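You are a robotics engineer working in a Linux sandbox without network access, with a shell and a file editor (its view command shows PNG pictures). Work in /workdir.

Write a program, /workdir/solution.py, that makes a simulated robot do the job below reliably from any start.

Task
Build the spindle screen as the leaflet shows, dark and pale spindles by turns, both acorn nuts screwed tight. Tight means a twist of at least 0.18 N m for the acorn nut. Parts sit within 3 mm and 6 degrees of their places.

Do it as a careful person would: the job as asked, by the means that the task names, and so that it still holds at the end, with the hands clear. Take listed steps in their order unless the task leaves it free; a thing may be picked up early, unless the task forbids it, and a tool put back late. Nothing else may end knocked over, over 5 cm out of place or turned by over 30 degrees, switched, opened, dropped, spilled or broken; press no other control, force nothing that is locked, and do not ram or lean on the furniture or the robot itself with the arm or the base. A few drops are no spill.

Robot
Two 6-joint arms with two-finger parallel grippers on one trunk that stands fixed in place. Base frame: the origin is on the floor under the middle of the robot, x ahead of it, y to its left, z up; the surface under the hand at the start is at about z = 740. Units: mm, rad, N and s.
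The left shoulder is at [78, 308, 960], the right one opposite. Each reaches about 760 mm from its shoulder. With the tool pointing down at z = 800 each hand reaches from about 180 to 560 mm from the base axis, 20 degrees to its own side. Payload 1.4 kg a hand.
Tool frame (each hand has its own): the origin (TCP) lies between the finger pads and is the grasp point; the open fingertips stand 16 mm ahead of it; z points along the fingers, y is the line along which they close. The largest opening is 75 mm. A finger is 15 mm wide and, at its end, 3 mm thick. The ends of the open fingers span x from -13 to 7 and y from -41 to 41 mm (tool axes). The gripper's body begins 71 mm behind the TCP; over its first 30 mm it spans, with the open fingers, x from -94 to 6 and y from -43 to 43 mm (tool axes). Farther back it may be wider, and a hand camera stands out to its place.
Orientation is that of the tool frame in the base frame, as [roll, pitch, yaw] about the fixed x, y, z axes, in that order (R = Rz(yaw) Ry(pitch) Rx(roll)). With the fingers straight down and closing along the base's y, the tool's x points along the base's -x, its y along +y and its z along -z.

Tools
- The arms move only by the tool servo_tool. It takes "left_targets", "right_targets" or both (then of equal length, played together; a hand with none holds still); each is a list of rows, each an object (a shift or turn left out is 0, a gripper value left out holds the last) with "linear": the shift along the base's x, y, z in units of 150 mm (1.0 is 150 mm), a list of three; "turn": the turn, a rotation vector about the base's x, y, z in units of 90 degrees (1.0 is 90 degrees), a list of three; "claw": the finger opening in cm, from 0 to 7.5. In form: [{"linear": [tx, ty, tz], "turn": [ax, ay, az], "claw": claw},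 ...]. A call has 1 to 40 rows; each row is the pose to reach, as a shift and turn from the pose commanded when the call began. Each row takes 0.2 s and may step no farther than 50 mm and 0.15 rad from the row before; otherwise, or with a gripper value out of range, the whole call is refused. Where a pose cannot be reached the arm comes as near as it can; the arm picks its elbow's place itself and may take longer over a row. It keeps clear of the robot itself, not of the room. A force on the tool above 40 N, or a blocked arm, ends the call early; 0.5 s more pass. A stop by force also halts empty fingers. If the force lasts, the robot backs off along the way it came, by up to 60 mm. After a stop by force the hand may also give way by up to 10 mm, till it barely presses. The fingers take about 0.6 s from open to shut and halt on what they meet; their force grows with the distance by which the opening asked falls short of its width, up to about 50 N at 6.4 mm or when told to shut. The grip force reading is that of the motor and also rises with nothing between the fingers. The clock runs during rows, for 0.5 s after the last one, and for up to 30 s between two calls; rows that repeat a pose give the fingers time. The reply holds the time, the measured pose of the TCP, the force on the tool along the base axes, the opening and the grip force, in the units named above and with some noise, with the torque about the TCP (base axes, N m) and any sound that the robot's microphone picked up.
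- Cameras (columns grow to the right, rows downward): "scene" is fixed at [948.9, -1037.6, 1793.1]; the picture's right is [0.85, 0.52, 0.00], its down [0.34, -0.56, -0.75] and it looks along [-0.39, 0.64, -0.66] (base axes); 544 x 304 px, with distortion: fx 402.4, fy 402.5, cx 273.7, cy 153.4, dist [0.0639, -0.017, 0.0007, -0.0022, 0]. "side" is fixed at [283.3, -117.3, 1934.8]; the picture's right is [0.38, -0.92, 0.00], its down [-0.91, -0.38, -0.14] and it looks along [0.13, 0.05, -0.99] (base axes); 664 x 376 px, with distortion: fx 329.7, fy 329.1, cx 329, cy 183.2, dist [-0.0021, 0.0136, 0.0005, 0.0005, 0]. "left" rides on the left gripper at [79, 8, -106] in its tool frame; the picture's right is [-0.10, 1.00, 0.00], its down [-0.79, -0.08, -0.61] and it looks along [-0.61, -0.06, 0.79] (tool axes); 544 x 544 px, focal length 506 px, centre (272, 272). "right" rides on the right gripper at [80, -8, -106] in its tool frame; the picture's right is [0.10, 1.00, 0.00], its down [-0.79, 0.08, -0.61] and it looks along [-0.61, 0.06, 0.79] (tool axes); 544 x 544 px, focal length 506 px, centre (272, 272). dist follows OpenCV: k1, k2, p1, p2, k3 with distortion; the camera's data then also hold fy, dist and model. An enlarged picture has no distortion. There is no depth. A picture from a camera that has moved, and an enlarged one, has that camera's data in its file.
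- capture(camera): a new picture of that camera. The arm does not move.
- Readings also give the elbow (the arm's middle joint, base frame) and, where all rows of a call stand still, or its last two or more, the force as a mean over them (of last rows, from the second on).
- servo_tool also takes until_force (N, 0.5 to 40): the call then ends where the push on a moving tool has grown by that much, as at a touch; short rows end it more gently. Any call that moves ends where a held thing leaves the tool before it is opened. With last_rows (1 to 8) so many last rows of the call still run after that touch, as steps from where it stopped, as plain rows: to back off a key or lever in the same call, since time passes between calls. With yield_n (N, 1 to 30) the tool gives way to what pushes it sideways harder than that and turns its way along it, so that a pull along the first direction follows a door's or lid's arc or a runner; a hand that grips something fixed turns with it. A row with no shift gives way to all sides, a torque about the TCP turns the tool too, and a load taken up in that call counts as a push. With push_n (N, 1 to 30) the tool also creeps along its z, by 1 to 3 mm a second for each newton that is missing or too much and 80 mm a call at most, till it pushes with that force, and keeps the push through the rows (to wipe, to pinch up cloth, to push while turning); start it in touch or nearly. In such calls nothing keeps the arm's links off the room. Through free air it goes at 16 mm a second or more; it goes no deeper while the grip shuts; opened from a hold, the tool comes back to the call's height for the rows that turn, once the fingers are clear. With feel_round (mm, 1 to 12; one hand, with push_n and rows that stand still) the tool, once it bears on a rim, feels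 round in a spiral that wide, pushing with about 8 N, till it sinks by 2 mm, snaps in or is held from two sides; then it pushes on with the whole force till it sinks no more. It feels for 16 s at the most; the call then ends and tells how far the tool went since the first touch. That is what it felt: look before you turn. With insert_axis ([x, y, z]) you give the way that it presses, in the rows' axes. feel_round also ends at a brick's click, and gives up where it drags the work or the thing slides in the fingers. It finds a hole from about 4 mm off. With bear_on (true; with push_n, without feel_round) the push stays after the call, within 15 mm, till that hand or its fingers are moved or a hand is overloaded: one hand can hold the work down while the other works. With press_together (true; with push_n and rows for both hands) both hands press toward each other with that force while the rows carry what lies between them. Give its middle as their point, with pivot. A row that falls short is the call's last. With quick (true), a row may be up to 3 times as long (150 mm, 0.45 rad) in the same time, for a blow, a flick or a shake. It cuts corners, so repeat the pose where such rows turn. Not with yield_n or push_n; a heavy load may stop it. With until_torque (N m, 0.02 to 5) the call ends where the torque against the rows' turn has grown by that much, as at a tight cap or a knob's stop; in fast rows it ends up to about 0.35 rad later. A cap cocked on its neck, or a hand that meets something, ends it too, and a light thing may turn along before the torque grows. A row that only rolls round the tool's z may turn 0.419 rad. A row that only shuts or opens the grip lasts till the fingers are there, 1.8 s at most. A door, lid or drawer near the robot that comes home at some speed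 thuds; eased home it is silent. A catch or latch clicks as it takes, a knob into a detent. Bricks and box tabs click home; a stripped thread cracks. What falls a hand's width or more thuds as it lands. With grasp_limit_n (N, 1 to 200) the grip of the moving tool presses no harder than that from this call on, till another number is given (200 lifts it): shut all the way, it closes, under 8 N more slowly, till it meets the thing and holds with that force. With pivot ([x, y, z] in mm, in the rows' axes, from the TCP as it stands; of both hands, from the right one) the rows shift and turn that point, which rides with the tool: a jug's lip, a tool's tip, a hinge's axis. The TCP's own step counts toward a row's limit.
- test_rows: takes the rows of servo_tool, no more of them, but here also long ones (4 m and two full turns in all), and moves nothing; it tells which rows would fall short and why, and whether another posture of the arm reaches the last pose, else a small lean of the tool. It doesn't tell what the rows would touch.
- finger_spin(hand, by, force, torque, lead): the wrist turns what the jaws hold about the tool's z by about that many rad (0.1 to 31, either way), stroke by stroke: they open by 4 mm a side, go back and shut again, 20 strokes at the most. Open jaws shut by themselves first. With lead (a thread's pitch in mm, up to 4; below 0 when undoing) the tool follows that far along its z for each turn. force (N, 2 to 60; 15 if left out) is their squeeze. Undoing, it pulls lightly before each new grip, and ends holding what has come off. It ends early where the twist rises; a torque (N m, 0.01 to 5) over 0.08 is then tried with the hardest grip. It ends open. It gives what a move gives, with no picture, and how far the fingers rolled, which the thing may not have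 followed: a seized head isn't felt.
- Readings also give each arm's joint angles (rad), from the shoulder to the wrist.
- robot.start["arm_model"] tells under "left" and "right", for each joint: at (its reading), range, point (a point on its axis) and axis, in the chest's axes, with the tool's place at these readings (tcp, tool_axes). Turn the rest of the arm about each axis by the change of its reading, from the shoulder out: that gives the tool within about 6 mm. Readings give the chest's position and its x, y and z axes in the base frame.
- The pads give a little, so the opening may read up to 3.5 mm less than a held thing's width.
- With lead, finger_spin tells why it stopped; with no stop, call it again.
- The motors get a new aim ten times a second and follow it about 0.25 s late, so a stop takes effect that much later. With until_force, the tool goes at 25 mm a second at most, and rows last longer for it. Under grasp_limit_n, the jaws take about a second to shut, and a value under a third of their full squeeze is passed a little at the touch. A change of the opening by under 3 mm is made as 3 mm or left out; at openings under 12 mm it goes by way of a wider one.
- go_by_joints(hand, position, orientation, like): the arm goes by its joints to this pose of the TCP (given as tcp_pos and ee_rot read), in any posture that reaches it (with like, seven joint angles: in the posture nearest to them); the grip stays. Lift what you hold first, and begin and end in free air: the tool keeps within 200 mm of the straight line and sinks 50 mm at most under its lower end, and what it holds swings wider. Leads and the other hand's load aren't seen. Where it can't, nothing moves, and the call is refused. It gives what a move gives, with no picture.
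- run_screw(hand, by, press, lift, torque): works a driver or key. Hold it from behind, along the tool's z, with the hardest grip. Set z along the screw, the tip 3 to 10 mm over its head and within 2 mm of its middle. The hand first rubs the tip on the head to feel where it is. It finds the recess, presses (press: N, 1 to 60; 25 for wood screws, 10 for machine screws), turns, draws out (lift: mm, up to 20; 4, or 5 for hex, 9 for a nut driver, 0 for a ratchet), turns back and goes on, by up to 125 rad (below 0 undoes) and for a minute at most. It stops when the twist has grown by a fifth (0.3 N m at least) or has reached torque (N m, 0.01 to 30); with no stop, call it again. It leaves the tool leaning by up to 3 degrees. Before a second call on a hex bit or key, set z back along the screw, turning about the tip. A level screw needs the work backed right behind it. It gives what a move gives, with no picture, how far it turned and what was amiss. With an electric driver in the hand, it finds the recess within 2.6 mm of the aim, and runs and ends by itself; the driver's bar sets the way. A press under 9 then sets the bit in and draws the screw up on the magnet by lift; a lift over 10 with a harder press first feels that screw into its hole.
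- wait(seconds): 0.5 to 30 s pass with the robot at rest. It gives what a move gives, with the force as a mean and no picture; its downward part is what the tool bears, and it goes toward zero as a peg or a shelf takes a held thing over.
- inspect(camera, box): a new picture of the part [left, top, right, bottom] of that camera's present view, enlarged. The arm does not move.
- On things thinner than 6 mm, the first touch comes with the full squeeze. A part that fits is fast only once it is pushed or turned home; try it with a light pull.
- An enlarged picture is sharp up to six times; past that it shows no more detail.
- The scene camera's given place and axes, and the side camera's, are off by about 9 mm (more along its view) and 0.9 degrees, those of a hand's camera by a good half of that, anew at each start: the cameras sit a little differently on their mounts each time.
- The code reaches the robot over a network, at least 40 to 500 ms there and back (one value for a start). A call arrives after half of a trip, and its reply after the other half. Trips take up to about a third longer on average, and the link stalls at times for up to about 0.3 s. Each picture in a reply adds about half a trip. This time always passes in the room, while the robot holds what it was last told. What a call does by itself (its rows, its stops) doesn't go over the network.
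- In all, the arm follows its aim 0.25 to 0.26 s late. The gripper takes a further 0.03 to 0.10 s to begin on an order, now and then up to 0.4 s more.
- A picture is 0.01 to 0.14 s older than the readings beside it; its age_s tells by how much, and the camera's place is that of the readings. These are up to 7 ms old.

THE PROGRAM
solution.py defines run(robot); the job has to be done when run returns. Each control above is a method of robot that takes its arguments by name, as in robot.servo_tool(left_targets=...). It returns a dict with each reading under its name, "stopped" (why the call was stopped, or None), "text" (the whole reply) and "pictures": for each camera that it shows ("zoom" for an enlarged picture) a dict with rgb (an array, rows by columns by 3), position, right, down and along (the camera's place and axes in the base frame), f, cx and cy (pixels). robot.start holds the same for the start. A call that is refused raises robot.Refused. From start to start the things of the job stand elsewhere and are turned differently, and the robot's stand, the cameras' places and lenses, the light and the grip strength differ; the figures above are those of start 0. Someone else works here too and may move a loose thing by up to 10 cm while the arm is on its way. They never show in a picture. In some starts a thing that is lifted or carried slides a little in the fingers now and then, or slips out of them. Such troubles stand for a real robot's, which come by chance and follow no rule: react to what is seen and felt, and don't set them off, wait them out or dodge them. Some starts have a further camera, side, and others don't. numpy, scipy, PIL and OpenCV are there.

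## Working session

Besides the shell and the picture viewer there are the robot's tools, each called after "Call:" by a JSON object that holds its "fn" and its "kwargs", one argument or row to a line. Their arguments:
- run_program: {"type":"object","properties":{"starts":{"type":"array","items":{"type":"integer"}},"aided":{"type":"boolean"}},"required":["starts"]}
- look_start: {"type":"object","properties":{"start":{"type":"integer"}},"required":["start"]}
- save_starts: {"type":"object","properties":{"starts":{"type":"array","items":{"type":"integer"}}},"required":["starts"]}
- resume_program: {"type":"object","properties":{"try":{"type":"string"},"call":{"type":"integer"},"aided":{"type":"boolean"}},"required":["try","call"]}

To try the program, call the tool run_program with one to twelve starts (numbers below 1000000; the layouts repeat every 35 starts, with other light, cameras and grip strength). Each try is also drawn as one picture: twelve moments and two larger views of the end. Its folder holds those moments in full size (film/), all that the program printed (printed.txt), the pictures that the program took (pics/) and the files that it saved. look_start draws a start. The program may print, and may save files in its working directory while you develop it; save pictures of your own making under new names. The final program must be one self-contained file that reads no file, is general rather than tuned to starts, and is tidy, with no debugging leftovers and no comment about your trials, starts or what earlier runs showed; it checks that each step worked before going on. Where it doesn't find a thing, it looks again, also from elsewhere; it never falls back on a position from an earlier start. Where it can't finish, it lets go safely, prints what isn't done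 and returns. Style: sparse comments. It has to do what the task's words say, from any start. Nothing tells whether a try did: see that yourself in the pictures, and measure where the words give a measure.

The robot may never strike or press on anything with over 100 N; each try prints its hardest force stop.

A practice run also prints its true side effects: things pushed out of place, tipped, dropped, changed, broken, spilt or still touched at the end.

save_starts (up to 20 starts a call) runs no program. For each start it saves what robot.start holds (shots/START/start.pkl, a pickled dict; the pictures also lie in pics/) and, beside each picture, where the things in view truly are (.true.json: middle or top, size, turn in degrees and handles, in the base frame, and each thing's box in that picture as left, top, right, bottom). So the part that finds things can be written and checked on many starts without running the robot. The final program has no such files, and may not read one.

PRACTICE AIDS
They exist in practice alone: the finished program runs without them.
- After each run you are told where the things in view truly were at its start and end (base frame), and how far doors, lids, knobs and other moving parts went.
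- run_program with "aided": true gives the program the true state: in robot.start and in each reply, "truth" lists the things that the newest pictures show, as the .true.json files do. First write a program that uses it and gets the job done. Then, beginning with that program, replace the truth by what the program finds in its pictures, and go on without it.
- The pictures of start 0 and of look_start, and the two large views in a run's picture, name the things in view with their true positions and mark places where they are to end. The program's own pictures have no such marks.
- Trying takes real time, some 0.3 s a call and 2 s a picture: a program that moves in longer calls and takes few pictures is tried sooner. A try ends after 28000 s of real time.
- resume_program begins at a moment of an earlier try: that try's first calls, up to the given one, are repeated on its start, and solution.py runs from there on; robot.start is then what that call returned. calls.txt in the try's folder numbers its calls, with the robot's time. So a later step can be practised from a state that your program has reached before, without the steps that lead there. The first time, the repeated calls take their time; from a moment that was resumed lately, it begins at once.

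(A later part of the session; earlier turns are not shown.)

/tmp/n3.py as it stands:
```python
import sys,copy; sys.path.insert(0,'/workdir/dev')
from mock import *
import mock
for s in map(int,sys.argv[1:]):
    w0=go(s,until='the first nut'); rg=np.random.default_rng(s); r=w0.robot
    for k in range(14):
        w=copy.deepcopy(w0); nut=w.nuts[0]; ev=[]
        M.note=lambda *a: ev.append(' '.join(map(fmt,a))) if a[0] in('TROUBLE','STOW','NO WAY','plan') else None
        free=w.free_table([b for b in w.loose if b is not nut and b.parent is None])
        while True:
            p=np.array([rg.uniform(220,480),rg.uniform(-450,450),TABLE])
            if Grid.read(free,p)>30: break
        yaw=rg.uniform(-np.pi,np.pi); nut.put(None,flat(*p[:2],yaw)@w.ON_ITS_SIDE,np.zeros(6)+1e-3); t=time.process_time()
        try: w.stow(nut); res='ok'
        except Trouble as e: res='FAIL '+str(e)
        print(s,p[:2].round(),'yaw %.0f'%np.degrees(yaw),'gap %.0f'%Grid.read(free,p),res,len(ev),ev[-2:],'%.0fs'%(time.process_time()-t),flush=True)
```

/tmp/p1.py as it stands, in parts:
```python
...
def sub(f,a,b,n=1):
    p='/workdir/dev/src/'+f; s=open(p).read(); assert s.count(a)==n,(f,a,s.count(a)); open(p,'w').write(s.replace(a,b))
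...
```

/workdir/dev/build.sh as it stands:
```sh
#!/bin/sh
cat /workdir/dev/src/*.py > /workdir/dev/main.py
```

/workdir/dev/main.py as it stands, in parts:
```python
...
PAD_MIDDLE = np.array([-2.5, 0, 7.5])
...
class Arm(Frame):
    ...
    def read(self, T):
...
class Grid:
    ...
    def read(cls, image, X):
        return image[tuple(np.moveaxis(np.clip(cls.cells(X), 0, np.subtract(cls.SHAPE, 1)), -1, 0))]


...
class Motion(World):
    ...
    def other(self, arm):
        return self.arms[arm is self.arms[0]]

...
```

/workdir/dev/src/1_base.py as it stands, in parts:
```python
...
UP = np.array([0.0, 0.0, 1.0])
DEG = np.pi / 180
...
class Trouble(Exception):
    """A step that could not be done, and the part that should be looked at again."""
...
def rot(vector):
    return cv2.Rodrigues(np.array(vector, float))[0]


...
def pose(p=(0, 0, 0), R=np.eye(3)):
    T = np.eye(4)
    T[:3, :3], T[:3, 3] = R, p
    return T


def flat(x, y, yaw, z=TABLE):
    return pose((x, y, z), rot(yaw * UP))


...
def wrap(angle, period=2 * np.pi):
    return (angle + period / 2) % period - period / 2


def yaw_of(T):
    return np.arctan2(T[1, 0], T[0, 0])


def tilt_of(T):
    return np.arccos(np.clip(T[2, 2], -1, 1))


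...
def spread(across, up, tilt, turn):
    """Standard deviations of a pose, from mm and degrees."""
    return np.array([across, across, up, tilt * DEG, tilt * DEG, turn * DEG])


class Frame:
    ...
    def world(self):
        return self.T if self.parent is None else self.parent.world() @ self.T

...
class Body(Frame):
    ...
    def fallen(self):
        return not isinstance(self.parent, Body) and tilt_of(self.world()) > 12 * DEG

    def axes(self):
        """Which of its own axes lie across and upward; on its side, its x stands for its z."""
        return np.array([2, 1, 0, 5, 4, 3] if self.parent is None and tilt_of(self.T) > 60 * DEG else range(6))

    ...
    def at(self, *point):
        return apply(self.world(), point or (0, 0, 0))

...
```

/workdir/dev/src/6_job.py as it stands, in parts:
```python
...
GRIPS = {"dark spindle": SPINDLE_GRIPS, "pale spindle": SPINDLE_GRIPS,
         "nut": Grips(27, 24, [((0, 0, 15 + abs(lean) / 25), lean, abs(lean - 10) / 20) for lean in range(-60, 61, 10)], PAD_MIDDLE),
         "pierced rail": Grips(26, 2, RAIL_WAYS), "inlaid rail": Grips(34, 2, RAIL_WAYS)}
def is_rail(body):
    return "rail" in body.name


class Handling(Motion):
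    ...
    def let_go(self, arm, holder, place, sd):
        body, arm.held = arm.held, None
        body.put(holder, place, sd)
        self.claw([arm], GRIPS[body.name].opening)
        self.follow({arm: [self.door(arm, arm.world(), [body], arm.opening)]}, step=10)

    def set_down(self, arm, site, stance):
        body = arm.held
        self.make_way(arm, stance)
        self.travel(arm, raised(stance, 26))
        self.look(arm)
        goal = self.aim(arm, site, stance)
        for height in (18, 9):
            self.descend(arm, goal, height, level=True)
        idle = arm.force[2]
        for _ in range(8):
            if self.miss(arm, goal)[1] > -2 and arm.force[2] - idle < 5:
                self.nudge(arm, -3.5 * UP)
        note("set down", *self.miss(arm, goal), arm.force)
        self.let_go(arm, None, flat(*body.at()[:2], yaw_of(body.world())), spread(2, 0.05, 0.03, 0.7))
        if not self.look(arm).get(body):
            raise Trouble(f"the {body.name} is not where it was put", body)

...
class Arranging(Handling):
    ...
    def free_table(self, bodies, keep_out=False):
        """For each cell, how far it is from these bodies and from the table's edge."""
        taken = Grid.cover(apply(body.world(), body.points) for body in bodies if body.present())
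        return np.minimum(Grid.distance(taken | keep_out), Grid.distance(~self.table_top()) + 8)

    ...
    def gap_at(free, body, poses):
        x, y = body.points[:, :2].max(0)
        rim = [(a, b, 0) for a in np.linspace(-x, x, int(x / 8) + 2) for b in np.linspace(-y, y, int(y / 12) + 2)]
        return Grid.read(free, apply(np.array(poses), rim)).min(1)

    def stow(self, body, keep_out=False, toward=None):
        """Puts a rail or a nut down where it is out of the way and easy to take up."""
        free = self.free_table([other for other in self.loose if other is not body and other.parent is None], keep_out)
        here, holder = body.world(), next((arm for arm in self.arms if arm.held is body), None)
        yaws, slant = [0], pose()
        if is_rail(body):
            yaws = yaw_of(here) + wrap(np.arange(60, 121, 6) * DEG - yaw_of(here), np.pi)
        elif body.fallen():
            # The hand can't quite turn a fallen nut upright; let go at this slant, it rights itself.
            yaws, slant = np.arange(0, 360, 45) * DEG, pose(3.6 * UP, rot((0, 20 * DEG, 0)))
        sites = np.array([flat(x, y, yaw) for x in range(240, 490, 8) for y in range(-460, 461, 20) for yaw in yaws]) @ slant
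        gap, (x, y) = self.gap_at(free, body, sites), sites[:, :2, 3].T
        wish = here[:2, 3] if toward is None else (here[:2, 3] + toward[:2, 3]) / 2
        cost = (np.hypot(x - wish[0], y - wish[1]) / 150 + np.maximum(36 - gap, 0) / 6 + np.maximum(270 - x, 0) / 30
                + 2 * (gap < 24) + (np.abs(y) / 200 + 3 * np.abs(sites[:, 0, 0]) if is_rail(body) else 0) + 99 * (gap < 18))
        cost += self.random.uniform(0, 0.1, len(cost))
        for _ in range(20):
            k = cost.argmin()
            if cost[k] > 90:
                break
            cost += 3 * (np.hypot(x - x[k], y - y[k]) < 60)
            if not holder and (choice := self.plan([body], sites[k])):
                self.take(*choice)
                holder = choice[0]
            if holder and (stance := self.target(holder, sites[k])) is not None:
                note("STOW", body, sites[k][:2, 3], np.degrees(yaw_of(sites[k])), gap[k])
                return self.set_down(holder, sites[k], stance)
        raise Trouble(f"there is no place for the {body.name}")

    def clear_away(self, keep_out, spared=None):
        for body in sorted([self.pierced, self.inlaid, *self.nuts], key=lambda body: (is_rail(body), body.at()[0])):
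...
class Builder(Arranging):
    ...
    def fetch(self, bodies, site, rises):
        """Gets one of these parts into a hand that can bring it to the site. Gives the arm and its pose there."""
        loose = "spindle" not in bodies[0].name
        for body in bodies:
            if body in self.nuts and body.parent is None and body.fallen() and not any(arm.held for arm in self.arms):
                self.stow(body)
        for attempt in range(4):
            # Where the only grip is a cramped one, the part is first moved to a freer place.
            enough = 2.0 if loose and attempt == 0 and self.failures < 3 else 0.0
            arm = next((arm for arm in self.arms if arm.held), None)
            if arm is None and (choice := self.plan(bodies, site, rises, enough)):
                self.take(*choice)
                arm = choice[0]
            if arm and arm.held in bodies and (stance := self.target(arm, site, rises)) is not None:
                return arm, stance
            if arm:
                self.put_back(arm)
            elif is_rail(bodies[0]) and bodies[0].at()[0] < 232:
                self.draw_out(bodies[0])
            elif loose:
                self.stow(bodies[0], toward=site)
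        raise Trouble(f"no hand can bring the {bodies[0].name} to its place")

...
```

```bash
cd /workdir; cat > /tmp/p13.py <<'EOF'
exec(open('/tmp/p1.py').read().split("sub('1_base.py'")[0])
sub('1_base.py',"return not isinstance(self.parent, Body) and tilt_of(self.world()) > 12 * DEG","return self.parent is None and tilt_of(self.T) > 60 * DEG")
sub('1_base.py',"if self.parent is None and tilt_of(self.T) > 60 * DEG else range(6))","if self.fallen() else range(6))")
sub('6_job.py',"[((0, 0, 15 + abs(lean) / 25), lean, abs(lean - 10) / 20) for lean in range(-60, 61, 10)], PAD_MIDDLE),",
 "[((0, 0, 15 + min(abs(lean), 40) / 25), lean, abs(lean - 10) / 20)\n                               for lean in range(-120, 121, 10)], PAD_MIDDLE),")
s=open('/workdir/dev/src/6_job.py').read()
a=s.index("    def stow("); b=s.index("        gap, (x, y) = self.gap_at(free, body, sites)")
s=s[:a]+'''    def stow(self, body, keep_out=False, toward=None):
        """Puts a rail or a nut down, upright, where it is out of the way and easy to take up."""
        for _ in range(4):
            ways = [pose()]
            if body in self.nuts and (body.fallen() or body.parent in self.arms):
                # Let go at a slant, a fallen nut rights itself. It may have to be swung round on its side first.
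                ways += [pose(4.4 * UP, rot((0, 25 * DEG, 0))), self.ON_ITS_SIDE]
            if not any(self.try_stow(body, way_up, keep_out, toward) for way_up in ways):
                break
            if not body.fallen():
                return
        raise Trouble(f"there is no place for the {body.name}")

    def try_stow(self, body, way_up, keep_out, toward):
        free = self.free_table([other for other in self.loose if other is not body and other.parent is None], keep_out)
        here, holder = body.world(), next((arm for arm in self.arms if arm.held is body), None)
        yaws = np.array([-135, -90, -45, 45, 90, 135] if tilt_of(way_up) else [0]) * DEG
        if is_rail(body):
            yaws = yaw_of(here) + wrap(np.arange(60, 121, 6) * DEG - yaw_of(here), np.pi)
        sites = np.array([flat(x, y, yaw) for x in range(240, 490, 8) for y in range(-460, 461, 20) for yaw in yaws])
'''+s[b:]
s=s.replace('''        cost += self.random.uniform(0, 0.1, len(cost))
''','''        sites, cost = sites @ way_up, cost + self.random.uniform(0, 0.1, len(cost))
''').replace('''                return self.set_down(holder, sites[k], stance)
        raise Trouble(f"there is no place for the {body.name}")
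''','''                self.set_down(holder, sites[k], stance)
                return True
        return False
''').replace('''        self.let_go(arm, None, flat(*body.at()[:2], yaw_of(body.world())), spread(2, 0.05, 0.03, 0.7))
''','''        rest = site if tilt_of(site) > 60 * DEG else flat(*body.at()[:2], yaw_of(body.world()))
        self.let_go(arm, None, rest, spread(2, 0.05, 0.03, 0.7))
''').replace("if body in self.nuts and body.parent is None and body.fallen() and not any","if body.fallen() and not any")
open('/workdir/dev/src/6_job.py','w').write(s)
EOF
python /tmp/p13.py; sh dev/build.sh; sed -i "s/len(ev),ev\[-2:\]/len(ev),[e for e in ev if e[0]!='p']/" /tmp/n3.py; (python /tmp/n3.py 27 > /tmp/m1.txt 2>&1 & python /tmp/n3.py 11 > /tmp/m2.txt 2>&1; wait); cut -c1-220 /tmp/m1.txt /tmp/m2.txt
```

```text
27 [ 252. -159.] yaw 155 gap 71 ok 44 ['STOW nut [ 272. -174.] 90.0 51.6', 'STOW nut [ 272. -180.] 0.0 55.7'] 5s
27 [ 425. -441.] yaw -108 gap 104 ok 2 ['STOW nut [ 432. -420.] 0.0 74.3'] 0s
27 [296. 399.] yaw -35 gap 33 ok 23 ['STOW nut [272. 460.] 90.0 33.6'] 3s
27 [267. 324.] yaw 147 gap 65 ok 45 ['STOW nut [272. 246.] 90.0 77.0', 'STOW nut [272. 240.] 0.0 77.0'] 5s
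27 [ 298. -130.] yaw 91 gap 41 ok 2 ['STOW nut [ 288. -160.] 0.0 36.6'] 1s
27 [290. 260.] yaw -18 gap 98 ok 69 ['STOW nut [262. 270.] -45.0 71.0', 'STOW nut [272. 160.] -90.0 77.0'] 8s
27 [ 228. -140.] yaw 97 gap 47 ok 26 ['STOW nut [272. -40.] -135.0 62.4'] 3s
27 [ 376. -350.] yaw 140 gap 119 ok 2 ['STOW nut [ 392. -360.] 0.0 89.9'] 0s
27 [ 472. -438.] yaw -23 gap 68 ok 22 ['STOW nut [ 464. -440.] -90.0 54.6'] 2s
27 [231. 320.] yaw -100 gap 50 ok 22 ['STOW nut [272. 320.] -90.0 54.6'] 3s
27 [243. -32.] yaw -74 gap 62 ok 2 ['STOW nut [272. -20.] 0.0 69.0'] 2s
27 [ 365. -445.] yaw 178 gap 158 ok 2 ['STOW nut [ 384. -440.] 0.0 124.6'] 0s
27 [325. 133.] yaw -68 gap 59 ok 37 ['STOW nut [ 280. -160.] -90.0 42.6'] 6s
27 [426. 305.] yaw 162 gap 54 ok 3 ['STOW nut [488. 340.] 0.0 37.8'] 0s
11 [253.  -1.] yaw 37 gap 91 ok 22 ['STOW nut [272. -20.] 45.0 77.9'] 3s
11 [ 227. -317.] yaw 154 gap 83 ok 44 ['STOW nut [ 272. -334.] 90.0 113.0', 'STOW nut [ 272. -340.] 0.0 113.0'] 6s
11 [ 238. -333.] yaw 161 gap 92 ok 86 ['STOW nut [ 282. -350.] 135.0 107.0', 'STOW nut [ 270. -370.] 45.0 116.0', 'STOW nut [ 280. -360.] 0.0 122.0'] 10s
11 [ 292. -326.] yaw 104 gap 143 ok 2 ['STOW nut [ 296. -340.] 0.0 131.9'] 1s
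11 [281. 272.] yaw 132 gap 51 ok 22 ['STOW nut [272. 260.] -135.0 39.6'] 3s
11 [253. -30.] yaw -80 gap 107 ok 2 ['STOW nut [272. -20.] 0.0 77.9'] 1s
11 [242. 356.] yaw -25 gap 98 ok 22 ['STOW nut [272. 360.] 45.0 67.7'] 3s
11 [258. 156.] yaw -107 gap 83 ok 2 ['STOW nut [272. 180.] 0.0 77.3'] 1s
11 [ 229. -269.] yaw -56 gap 83 ok 2 ['STOW nut [ 272. -240.] 0.0 98.4'] 1s
11 [ 224. -306.] yaw 179 gap 80 ok 86 ['STOW nut [ 282. -310.] 135.0 107.0', 'STOW nut [ 280. -314.] 90.0 112.8', 'STOW nut [ 288. -320.] 0.0 120.6'] 11s
11 [340. 172.] yaw -160 gap 42 ok 8 ['STOW nut [280.  20.] 0.0 39.0'] 3s
11 [229. 311.] yaw 32 gap 83 ok 22 ['STOW nut [272. 300.] 45.0 49.1'] 3s
11 [ 300. -164.] yaw -148 gap 81 ok 26 ['STOW nut [ 304. -280.] 135.0 84.6'] 3s
11 [ 265. -428.] yaw 122 gap 119 ok 45 ['STOW nut [ 262. -390.] 45.0 107.0', 'STOW nut [ 272. -380.] 0.0 113.0'] 5s
```

```bash
cd /workdir; ls; ls runs | tail -20; df -h . | tail -1; wc -l dev/src/*.py
```

```text
dev
pics
runs
shots
solution.py
start0
tools_mont.py
026_start1133
026_start1134
026_start1137
026_start1138
026_start1140
026_start1141
026_start1142
026_start1143
027_start1145
027_start1147
027_start1148
027_start1149
027_start1150
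027_start1151
027_start1154
027_start1166
027_start1168
027_start1172
027_start1176
027_start1178
/dev/vda        252G   44G   38G  54% /
   429 dev/src/1_base.py
   182 dev/src/2_arm.py
   312 dev/src/3_vision.py
   177 dev/src/4_world.py
   294 dev/src/5_motion.py
   850 dev/src/6_job.py
  2244 total
```

```bash
cd /workdir; sh dev/build.sh; time python dev/mock.py 11 17 16 25 2>&1 | tail -20
```

```text
     the inlaid rail: DRAW right [55.  0. 15.] 0.1
start 17 ok calls 589 pics 165 t 1428 cpu 30
     bringing the plint: MOVE [447. 110.] 96.0 [390.  75.] 90.0 2
     the inlaid rail: plan inlaid rail -99 None
     the inlaid rail: DRAW left [ 30. 180.   0.] 9.9
     the first nut: plan nut -99 None
     the first nut: plan nut -0.5 ('right', [-0.34, 0.0, -0.94, 0.22, 0.0, 23.7])
     the first nut: STOW nut [ 280. -140.] 0.0 45.0
start 16 ok calls 655 pics 178 t 1596 cpu 37
     bringing the plint: MOVE [543.   7.] -172.0 [458.  12.] -176.1 1
     bringing the plint: MOVE [458.  11.] -176.1 [ 360. -105.] -100.0 2
     bringing the plint: STOW nut [ 464. -160.] 0.0 36.0
     bringing the plint: STOW inlaid rail [ 264. -400.] -66.0 28.8
     the pierced rail: plan pierced rail -99 None
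     the pierced rail: STOW nut [312. 360.] 0.0 36.6
     the pierced rail: DRAW left [ 30. 180.   0.] 9.9
start 25 ok calls 604 pics 167 t 1453 cpu 26
     bringing the plint: MOVE [497. -68.] -83.0 [400. -60.] -90.0 2
     bringing the plint: STOW inlaid rail [288. -40.] -90.0 36.0
     bringing the plint: STOW pierced rail [304. 380.] -90.0 42.0
real	2m5.352s
user	2m2.377s
sys	0m0.523s
```

```bash
cd /workdir; cat dev/final.py; cat dev/src/1_base.py
```

```text
"""dev/main.py -> dev/clean.py without the logging"""
import re,ast
s=open('/workdir/dev/main.py').read()
s=s[:s.index('\n\ndef fmt6')]
lines=[l for l in s.split('\n') if not re.match(r'\s*note\(',l) and not l.endswith('# DEV')]
s='\n'.join(lines).rstrip()+'\n'
ast.parse(s); assert 'note(' not in s
open('/workdir/dev/clean.py','w').write(s)
print(len(lines),'lines; long:',[(k+1,len(l)) for k,l in enumerate(lines) if len(l)>130])
"""Builds the spindle screen.

One Kalman filter holds the poses of the parts and the errors of arms and cameras. Pictures
correct it by fitting the parts' outlines; every move is planned and checked against it.
"""
import itertools
from contextlib import suppress
from functools import partial

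import cv2
import numpy as np
from numpy.linalg import inv, norm
from scipy.spatial import ConvexHull, cKDTree
from scipy.spatial.transform import Rotation

TABLE = 740.0
UP = np.array([0.0, 0.0, 1.0])
DEG = np.pi / 180

# Sizes of the kit, in mm. Each part's frame lies under its middle, with x along its length.
HOLES = 42.0 * np.arange(-3, 4)
ROD_X, ROD_TOP = 168.0, 207.0
PLINTH_TOP, RAIL_HEIGHT = 34.0, 22.0
LOWER_LEVEL, UPPER_LEVEL = 92.0, 172.0
THREAD_START, PITCH, NUT_HOME = 201.0, 1.25, UPPER_LEVEL + RAIL_HEIGHT
NUT_OPENING, TIGHT = 45.0, 0.18
PIN, SPINDLE_LENGTH = 10.0, 78.0
SLOTS = [(x, -27.5) for x in (-75, -25, 25, 75)] + [(x, 27.5) for x in (-50, 0, 50)]
SPINDLE_END = [(2.4, 0), (4, 3), (4, 10), (7.5, 10), (7.5, 14), (5, 17.5)]
SPINDLE_HALF = {
    "dark": SPINDLE_END + [(5.6, 23), (7.5, 27), (5.1, 29.6), (9.1, 34), (9.8, 39)],
    "pale": SPINDLE_END + [(8, 21), (9, 26), (7.7, 30.8), (4.8, 35), (8, 37), (8, 39)],
}
ROD_PROFILE = [(5, PLINTH_TOP), (5, 191), (4, 193), (4, 205.5), (3, ROD_TOP)]
NUT_PROFILE = [(10.5, 0), (12.4, 2), (13.1, 5), (13.5, 14), (10.6, 24.5), (5, 30), (0.3, 35.6)]


class Trouble(Exception):
    """A step that could not be done, and the part that should be looked at again."""

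    def __init__(self, message, suspect=None):
        super().__init__(message)
        self.suspect = suspect


# ---------------------------------------------------------------- geometry

def unit(v):
    return v / (norm(v, axis=-1, keepdims=True) + 1e-12)


def rot(vector):
    return cv2.Rodrigues(np.array(vector, float))[0]


def rotvec(R):
    return Rotation.from_matrix(R).as_rotvec()


def pose(p=(0, 0, 0), R=np.eye(3)):
    T = np.eye(4)
    T[:3, :3], T[:3, 3] = R, p
    return T


def flat(x, y, yaw, z=TABLE):
    return pose((x, y, z), rot(yaw * UP))


def raised(T, height):
    return pose(height * UP) @ T


def apply(T, X):
    return np.asarray(X, float) @ T[..., :3, :3].swapaxes(-1, -2) + (T[:3, 3] if T.ndim == 2 else T[:, None, :3, 3])


def difference(A, B):
    """The shift and the turn that take pose A to pose B."""
    return np.r_[B[:3, 3] - A[:3, 3], rotvec(B[:3, :3] @ A[:3, :3].T)]


def shifted(T, change):
    return pose(T[:3, 3] + change[:3], rot(change[3:]) @ T[:3, :3])


def way(A, B):
    change = difference(A, B)
    return max(norm(change[:3]), 200 * norm(change[3:]))


def between(A, B, count):
    change = difference(A, B)
    return [shifted(A, change * (k + 1) / count) for k in range(count)]


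def line(A, B, step=20.0):
    return between(A, B, int(way(A, B) / step) + 1)


def backed(T, distance):
    return T @ pose((0, 0, -distance))


def wrap(angle, period=2 * np.pi):
    return (angle + period / 2) % period - period / 2


def yaw_of(T):
    return np.arctan2(T[1, 0], T[0, 0])


def tilt_of(T):
    return np.arccos(np.clip(T[2, 2], -1, 1))


def tool_pose(p, heading, lean):
    """Fingers down and the camera looking along heading; lean swings the fingers that way."""
    return pose(p, rot(heading * UP) @ rot((0, -lean, 0)) @ np.diag([-1.0, 1.0, -1.0]))


def corners(lo, hi):
    return np.array(list(itertools.product(*zip(lo, hi))), float)


# A shape gives its outline from an eye as points, directions and outward normals, tells which
# points it hides, how far points are from it, and stands in for itself as a cloud of balls.

class Hull:
    def __init__(self, points, lines=()):
        self.points, self.lines = np.array(points, float), lines
        planes = ConvexHull(self.points).equations
        self.planes = planes[np.unique(planes.round(4), axis=0, return_index=True)[1]]

    def outline(self, eye, step):
        found = []
        for a, b, first, last, count in self.lines:
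            a, b = self.points[a], self.points[b]
            X = a + np.linspace(first, last, count)[:, None] * (b - a)
            D = np.tile(unit(b - a), (count, 1))
            N = unit(np.cross(D, X - eye))
            found.append((X, D, N * np.sign(N @ (a - self.points.mean(0)))[:, None]))
        return found

    def heights(self, X):
        return X @ self.planes[:, :3].T + self.planes[:, 3]

    def distance(self, X):
        return self.heights(X).max(-1)

    def hides(self, X, eye, skin=0.05):
        a, b = self.heights(X) + skin, self.heights(eye) + skin
        t = a / np.where(np.abs(a - b) < 1e-9, 1e-9, a - b)
        enter, leave = np.where(a > 0, t, 0).max(1), np.where(b > 0, t, 1).min(1)
        return (enter < leave) & ~((a > 0) & (b > 0)).any(1)


class Box(Hull):
    def __init__(self, lo, hi, bevel=0.0):
        super().__init__(corners(lo, hi))
        self.lo, self.hi, self.bevel = np.array(lo, float), np.array(hi, float), bevel

    def outline(self, eye, step):
        lo, hi, found = self.lo + self.bevel, self.hi - self.bevel, []
        for a, sb, sc in itertools.product(range(3), (-1, 1), (-1, 1)):
            b, c = (a + 1) % 3, (a + 2) % 3
            p = np.zeros(3)
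            p[b], p[c] = (hi if sb > 0 else lo)[b], (hi if sc > 0 else lo)[c]
            faces = int(sb * (eye[b] - p[b]) > 0) + int(sc * (eye[c] - p[c]) > 0)
            if faces == 1 or (faces == 2 and not self.bevel):
                t = np.arange(lo[a] + step / 2, hi[a], step)
                D = np.tile(np.eye(3)[a], (len(t), 1))
                X = p + t[:, None] * D
                N = unit(np.cross(D, X - eye))
                N *= np.sign(N[:, b] * sb + N[:, c] * sc + 1e-9)[:, None]
                found.append((X + self.bevel * N, D, N))
        return found

    def hides(self, X, eye):
        return super().hides(X, eye, 0.3 * self.bevel + 0.05)

    def balls(self):
        x, y = (np.linspace(a, b, int((b - a) / 14) + 2) for a, b in zip(self.lo[:2], self.hi[:2]))
        return np.array([(a, b, self.hi[2], 0) for a in x for b in y])


class Rim:
    def __init__(self, at, radius):
        self.at, self.radius = np.array(at, float), radius

    def outline(self, eye, step):
        if eye[2] - self.at[2] < 0.2 * norm(eye - self.at) or step > 2.5 * self.radius:
            return []
        a = np.arange(16) * np.pi / 8
        N = np.c_[np.cos(a), np.sin(a), 0 * a]
        return [(self.at + self.radius * N, np.cross(UP, N), N)]


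class Lathe:
    def __init__(self, profile, at=(0, 0, 0)):
        self.r, self.z = np.array(profile, float).T
        self.at = np.array(at, float)
        self.levels = np.unique(np.r_[np.arange(self.z[0], self.z[-1]), self.z])
        self.radii = np.maximum(*(np.interp(self.levels + d, self.z, self.r) for d in (-1e-3, 1e-3)))
        self.points = self.at + np.array([(r * np.cos(a), r * np.sin(a), z)
                                          for r, z in profile for a in np.arange(8) * np.pi / 4])

    def outline(self, eye, step):
        e = eye - self.at
        r, z = np.r_[0, self.r, 0], np.r_[self.z[0], self.z, self.z[-1]]
        dr, dz = np.diff(r), np.diff(z)
        length = np.hypot(dr, dz) + 1e-9
        nr, nz = dz / length, -dr / length
        # Each cone face is in view within this angle of the eye's bearing.
        cosine = (nr * r[:-1] - nz * (e[2] - z[:-1])) / (np.maximum(nr, 1e-6) * (np.hypot(*e[:2]) + 1e-9))
        span = np.arccos(np.clip(cosine, -1, 1))
        rows = []
        for k in range(len(dr)):
            if abs(cosine[k]) < 1 and length[k] > 0.8:
                n = int(np.ceil(length[k] / (step if length[k] > 30 else 0.5 * step)))
                rows += [(r[k] + t * dr[k], z[k] + t * dz[k], span[k], nr[k], nz[k], 0)
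                         for t in (np.arange(n) + 0.5) / n]
            if k and dr[k - 1] * dz[k] > dz[k - 1] * dr[k]:
                n = int(abs(span[k] - span[k - 1]) * r[k] / (0.5 * step) + 0.5)
                rows += [(r[k], z[k], span[k - 1] + t * (span[k] - span[k - 1]), nr[k] + nr[k - 1], nz[k] + nz[k - 1], 1)
                         for t in (np.arange(n) + 0.5) / max(n, 1)]
        if not rows:
            return []
        r, z, span, nr, nz, ring = np.tile(rows, (2, 1)).T
        bearing = np.arctan2(e[1], e[0]) + span * np.repeat([1, -1], len(rows))
        c, s = np.cos(bearing), np.sin(bearing)
        X = np.c_[r * c, r * s, z] + self.at
        D = np.where(ring[:, None] > 0, np.c_[-s, c, 0 * c], np.c_[-nz * c, -nz * s, nr])
        N = unit(np.cross(D, X - eye))
        N *= np.sign((N * np.c_[nr * c, nr * s, nz]).sum(1))[:, None]
        beside = X + 0.5 * N
        free = ~self.hides(beside + 100 * unit(beside - eye), eye)
        return [(X[free], D[free], N[free])]

    def distance(self, X):
        X = X - self.at
        beyond = np.maximum(self.z[0] - X[..., 2], X[..., 2] - self.z[-1])
        return np.maximum(np.hypot(X[..., 0], X[..., 1]) - np.interp(X[..., 2], self.levels, self.radii), beyond)

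    def hides(self, X, eye):
        P, d = X - self.at, eye - X
        t = np.clip(-(P[:, :2] * d[:, :2]).sum(1) / ((d[:, :2] ** 2).sum(1) + 1e-9), 0, 1)
        nearest = P + t[:, None] * d
        gap = np.hypot(nearest[:, 0], nearest[:, 1])
        hidden = gap < np.interp(nearest[:, 2], self.levels, self.radii, 0, 0)
        k = np.flatnonzero((gap < self.r.max()) & ~hidden)
        P, d = P[k], d[k]
        t = (self.levels - P[:, 2:]) / np.where(np.abs(d[:, 2:]) < 1e-6, 1e-6, d[:, 2:])
        inside = np.hypot(P[:, :1] + t * d[:, :1], P[:, 1:2] + t * d[:, 1:2]) < self.radii
        hidden[k] = (inside & (t > 0) & (t < 1)).any(1)
        return hidden

    def balls(self):
        z = np.arange(self.z[-1] - 3, self.z[0], -6.0)
        return np.c_[self.at + np.outer(z, UP), np.interp(z, self.levels, self.radii)]


# ---------------------------------------------------------------- what is known, and how well

class Belief:
    """Joint Gaussian over small errors of all frames."""

    def __init__(self):
        self.frames, self.P = [], np.zeros((0, 0))

    def add(self, frame, count):
        self.frames.append(frame)
        self.P = np.pad(self.P, (0, count))
        return np.arange(len(self.P) - count, len(self.P))

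    def nudge(self, delta):
        for frame in self.frames:
            if delta[frame.slots].any():
                frame.nudge(delta[frame.slots])

    def posterior(self, information):
        P = np.linalg.solve(np.eye(len(self.P)) + self.P @ information, self.P)
        return (P + P.T) / 2

    def save(self):
        return self.P.copy(), [dict(vars(frame)) for frame in self.frames]

    def restore(self, saved):
        self.P = saved[0].copy()
        for frame, values in zip(self.frames, saved[1]):
            vars(frame).update(values)


def spread(across, up, tilt, turn):
    """Standard deviations of a pose, from mm and degrees."""
    return np.array([across, across, up, tilt * DEG, tilt * DEG, turn * DEG])


class Frame:
    def __init__(self, belief, parent, T, sd):
        self.belief, self.slots = belief, belief.add(self, len(sd))
        self.place(parent, T, sd)

    def place(self, parent, T, sd):
        self.parent, self.T = parent, T
        self.belief.P[self.slots], self.belief.P[:, self.slots] = 0, 0
        self.loosen(sd)

    def attach(self, parent):
        """Hands the frame to a new parent as it stands, with what is known of it."""
        A = self.twists() - (0 if parent is None else parent.twists())
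        self.parent, self.T = parent, self.world() if parent is None else inv(parent.world()) @ self.world()
        J = np.eye(len(self.belief.P))
        J[self.slots] = np.linalg.solve(self.own_twists(), A)
        self.belief.P = J @ self.belief.P @ J.T

    def loosen(self, sd):
        self.belief.P[self.slots, self.slots] += np.square(sd)

    def nudge(self, delta):
        self.T = self.T @ pose(delta[:3], rot(delta[3:]))

    def world(self):
        return self.T if self.parent is None else self.parent.world() @ self.T

    def own_twists(self):
        W = self.world()
        axes = W[:3, :3].T
        return np.block([[axes, 0 * axes], [np.cross(W[:3, 3], axes), axes]]).T

    def twists(self):
        """How each error moves this frame: a point X goes by v + w x X, with (v, w) a column."""
        A = np.zeros((6, len(self.belief.P))) if self.parent is None else self.parent.twists()
        A[:, self.slots] = self.own_twists()
        return A

    def doubt(self, other, point):
        """Largest standard deviation of one of this frame's points, relative to another frame."""
        A = self.twists() - other.twists()
        A = A[:3] + np.cross(A[3:].T, apply(self.world(), point)).T
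        return np.sqrt(np.linalg.eigvalsh(A @ self.belief.P @ A.T)[-1])


class Body(Frame):
    def __init__(self, belief, name, solids, rims=(), patches=()):
        super().__init__(belief, None, pose(), np.zeros(6))
        self.name, self.solids, self.rims, self.patches = name, solids, list(rims), patches
        self.known = False
        self.points = np.vstack([solid.points for solid in solids])
        self.balls = np.vstack([solid.balls() for solid in solids if not type(solid) is Hull] or [np.zeros((0, 4))])

    def put(self, parent, T, sd):
        self.place(parent, T, sd)
        self.known = True

    def fallen(self):
        return self.parent is None and tilt_of(self.T) > 60 * DEG

    def axes(self):
        """Which of its own axes lie across and upward; on its side, its x stands for its z."""
        return np.array([2, 1, 0, 5, 4, 3] if self.fallen() else range(6))

    def loosen(self, sd):
        super().loosen(np.array(sd)[self.axes()])

    def present(self):
        return self.known and (not isinstance(self.parent, Body) or self.parent.present())

    def root(self):
        return self.parent.root() if isinstance(self.parent, Body) else self

    def at(self, *point):
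        return apply(self.world(), point or (0, 0, 0))

    def cloud(self, T=None):
        return np.c_[apply(self.world() if T is None else T, self.balls[:, :3]), self.balls[:, 3]]


class Trunk:
    """The robot's platform, shoulders and mast."""

    def __init__(self, front):
        self.platform = Box((-300, -432, 795), (front, 432, 859))
        posts = [(60, -300, 1010, 42), (60, 300, 1010, 42), (-45, 0, 1500, 52)]
        self.solids = [self.platform] + [Lathe([(r, 859), (r, top)], (x, y, 0)) for x, y, top, r in posts]
        rim = [(front, y) for y in range(-432, 433, 9)] + [(x, y) for x in range(0, front, 9) for y in (-432, 432)]
        self.cloud = np.array([(x, y, z, 0) for x, y in rim for z in (795, 859)] +
                              [(x, y, z, r) for x, y, top, r in posts for z in range(870, top - 10, 20)], float)


# With a margin for what the cameras don't know of its place, and as the robot's own guard has it.
TRUNK, GUARD = Trunk(170), Trunk(162)


def make_plinth(belief):
    solids = [Box((-200, -50, 0), (200, 50, 20), 4), Box((-190, -26, 20), (190, 26, PLINTH_TOP))]
    rods = [Lathe(ROD_PROFILE, (x, 0, 0)) for x in (-ROD_X, ROD_X)]
    return Body(belief, "plinth", solids + rods, [Rim((x, 0, PLINTH_TOP), 4.2) for x in HOLES],
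                [("red", np.vstack([solid.points for solid in solids]))])


def make_rail(belief, inlaid):
    rims = [Rim((x, 0, RAIL_HEIGHT), 5.9 if inlaid else 5.7) for x in (-ROD_X, ROD_X)]
    if inlaid:
        bar, slab = Box((-185, -13, 0), (185, 13, 13)), Box((-190, -17, 13), (190, 17, RAIL_HEIGHT))
        inlay = corners((-145, -10, RAIL_HEIGHT), (145, 10, RAIL_HEIGHT))
        return Body(belief, "inlaid rail", [slab, bar], rims,
                    [("red", np.vstack([bar.points, slab.points])), ("bright", inlay)])
    bar = Box((-185, -13, 0), (185, 13, RAIL_HEIGHT))
    rims += [Rim((x, 0, RAIL_HEIGHT), 4.5) for x in HOLES]
    return Body(belief, "pierced rail", [bar], rims, [("red", bar.points)])


def make_rack(belief, shade):
    block = Box((-98, -50, 0), (98, 50, 20))
    return Body(belief, shade + " rack", [block], [], [("yellow", block.points)])


def make_spindle(belief, shade):
    half = SPINDLE_HALF[shade]
    profile = half + [(r, SPINDLE_LENGTH - z) for r, z in half[-2::-1]]
    return Body(belief, shade + " spindle", [Lathe(profile)])


def make_nut(belief):
    acorn = Lathe(NUT_PROFILE)
    return Body(belief, "nut", [acorn], [], [("yellow", acorn.points)])
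```

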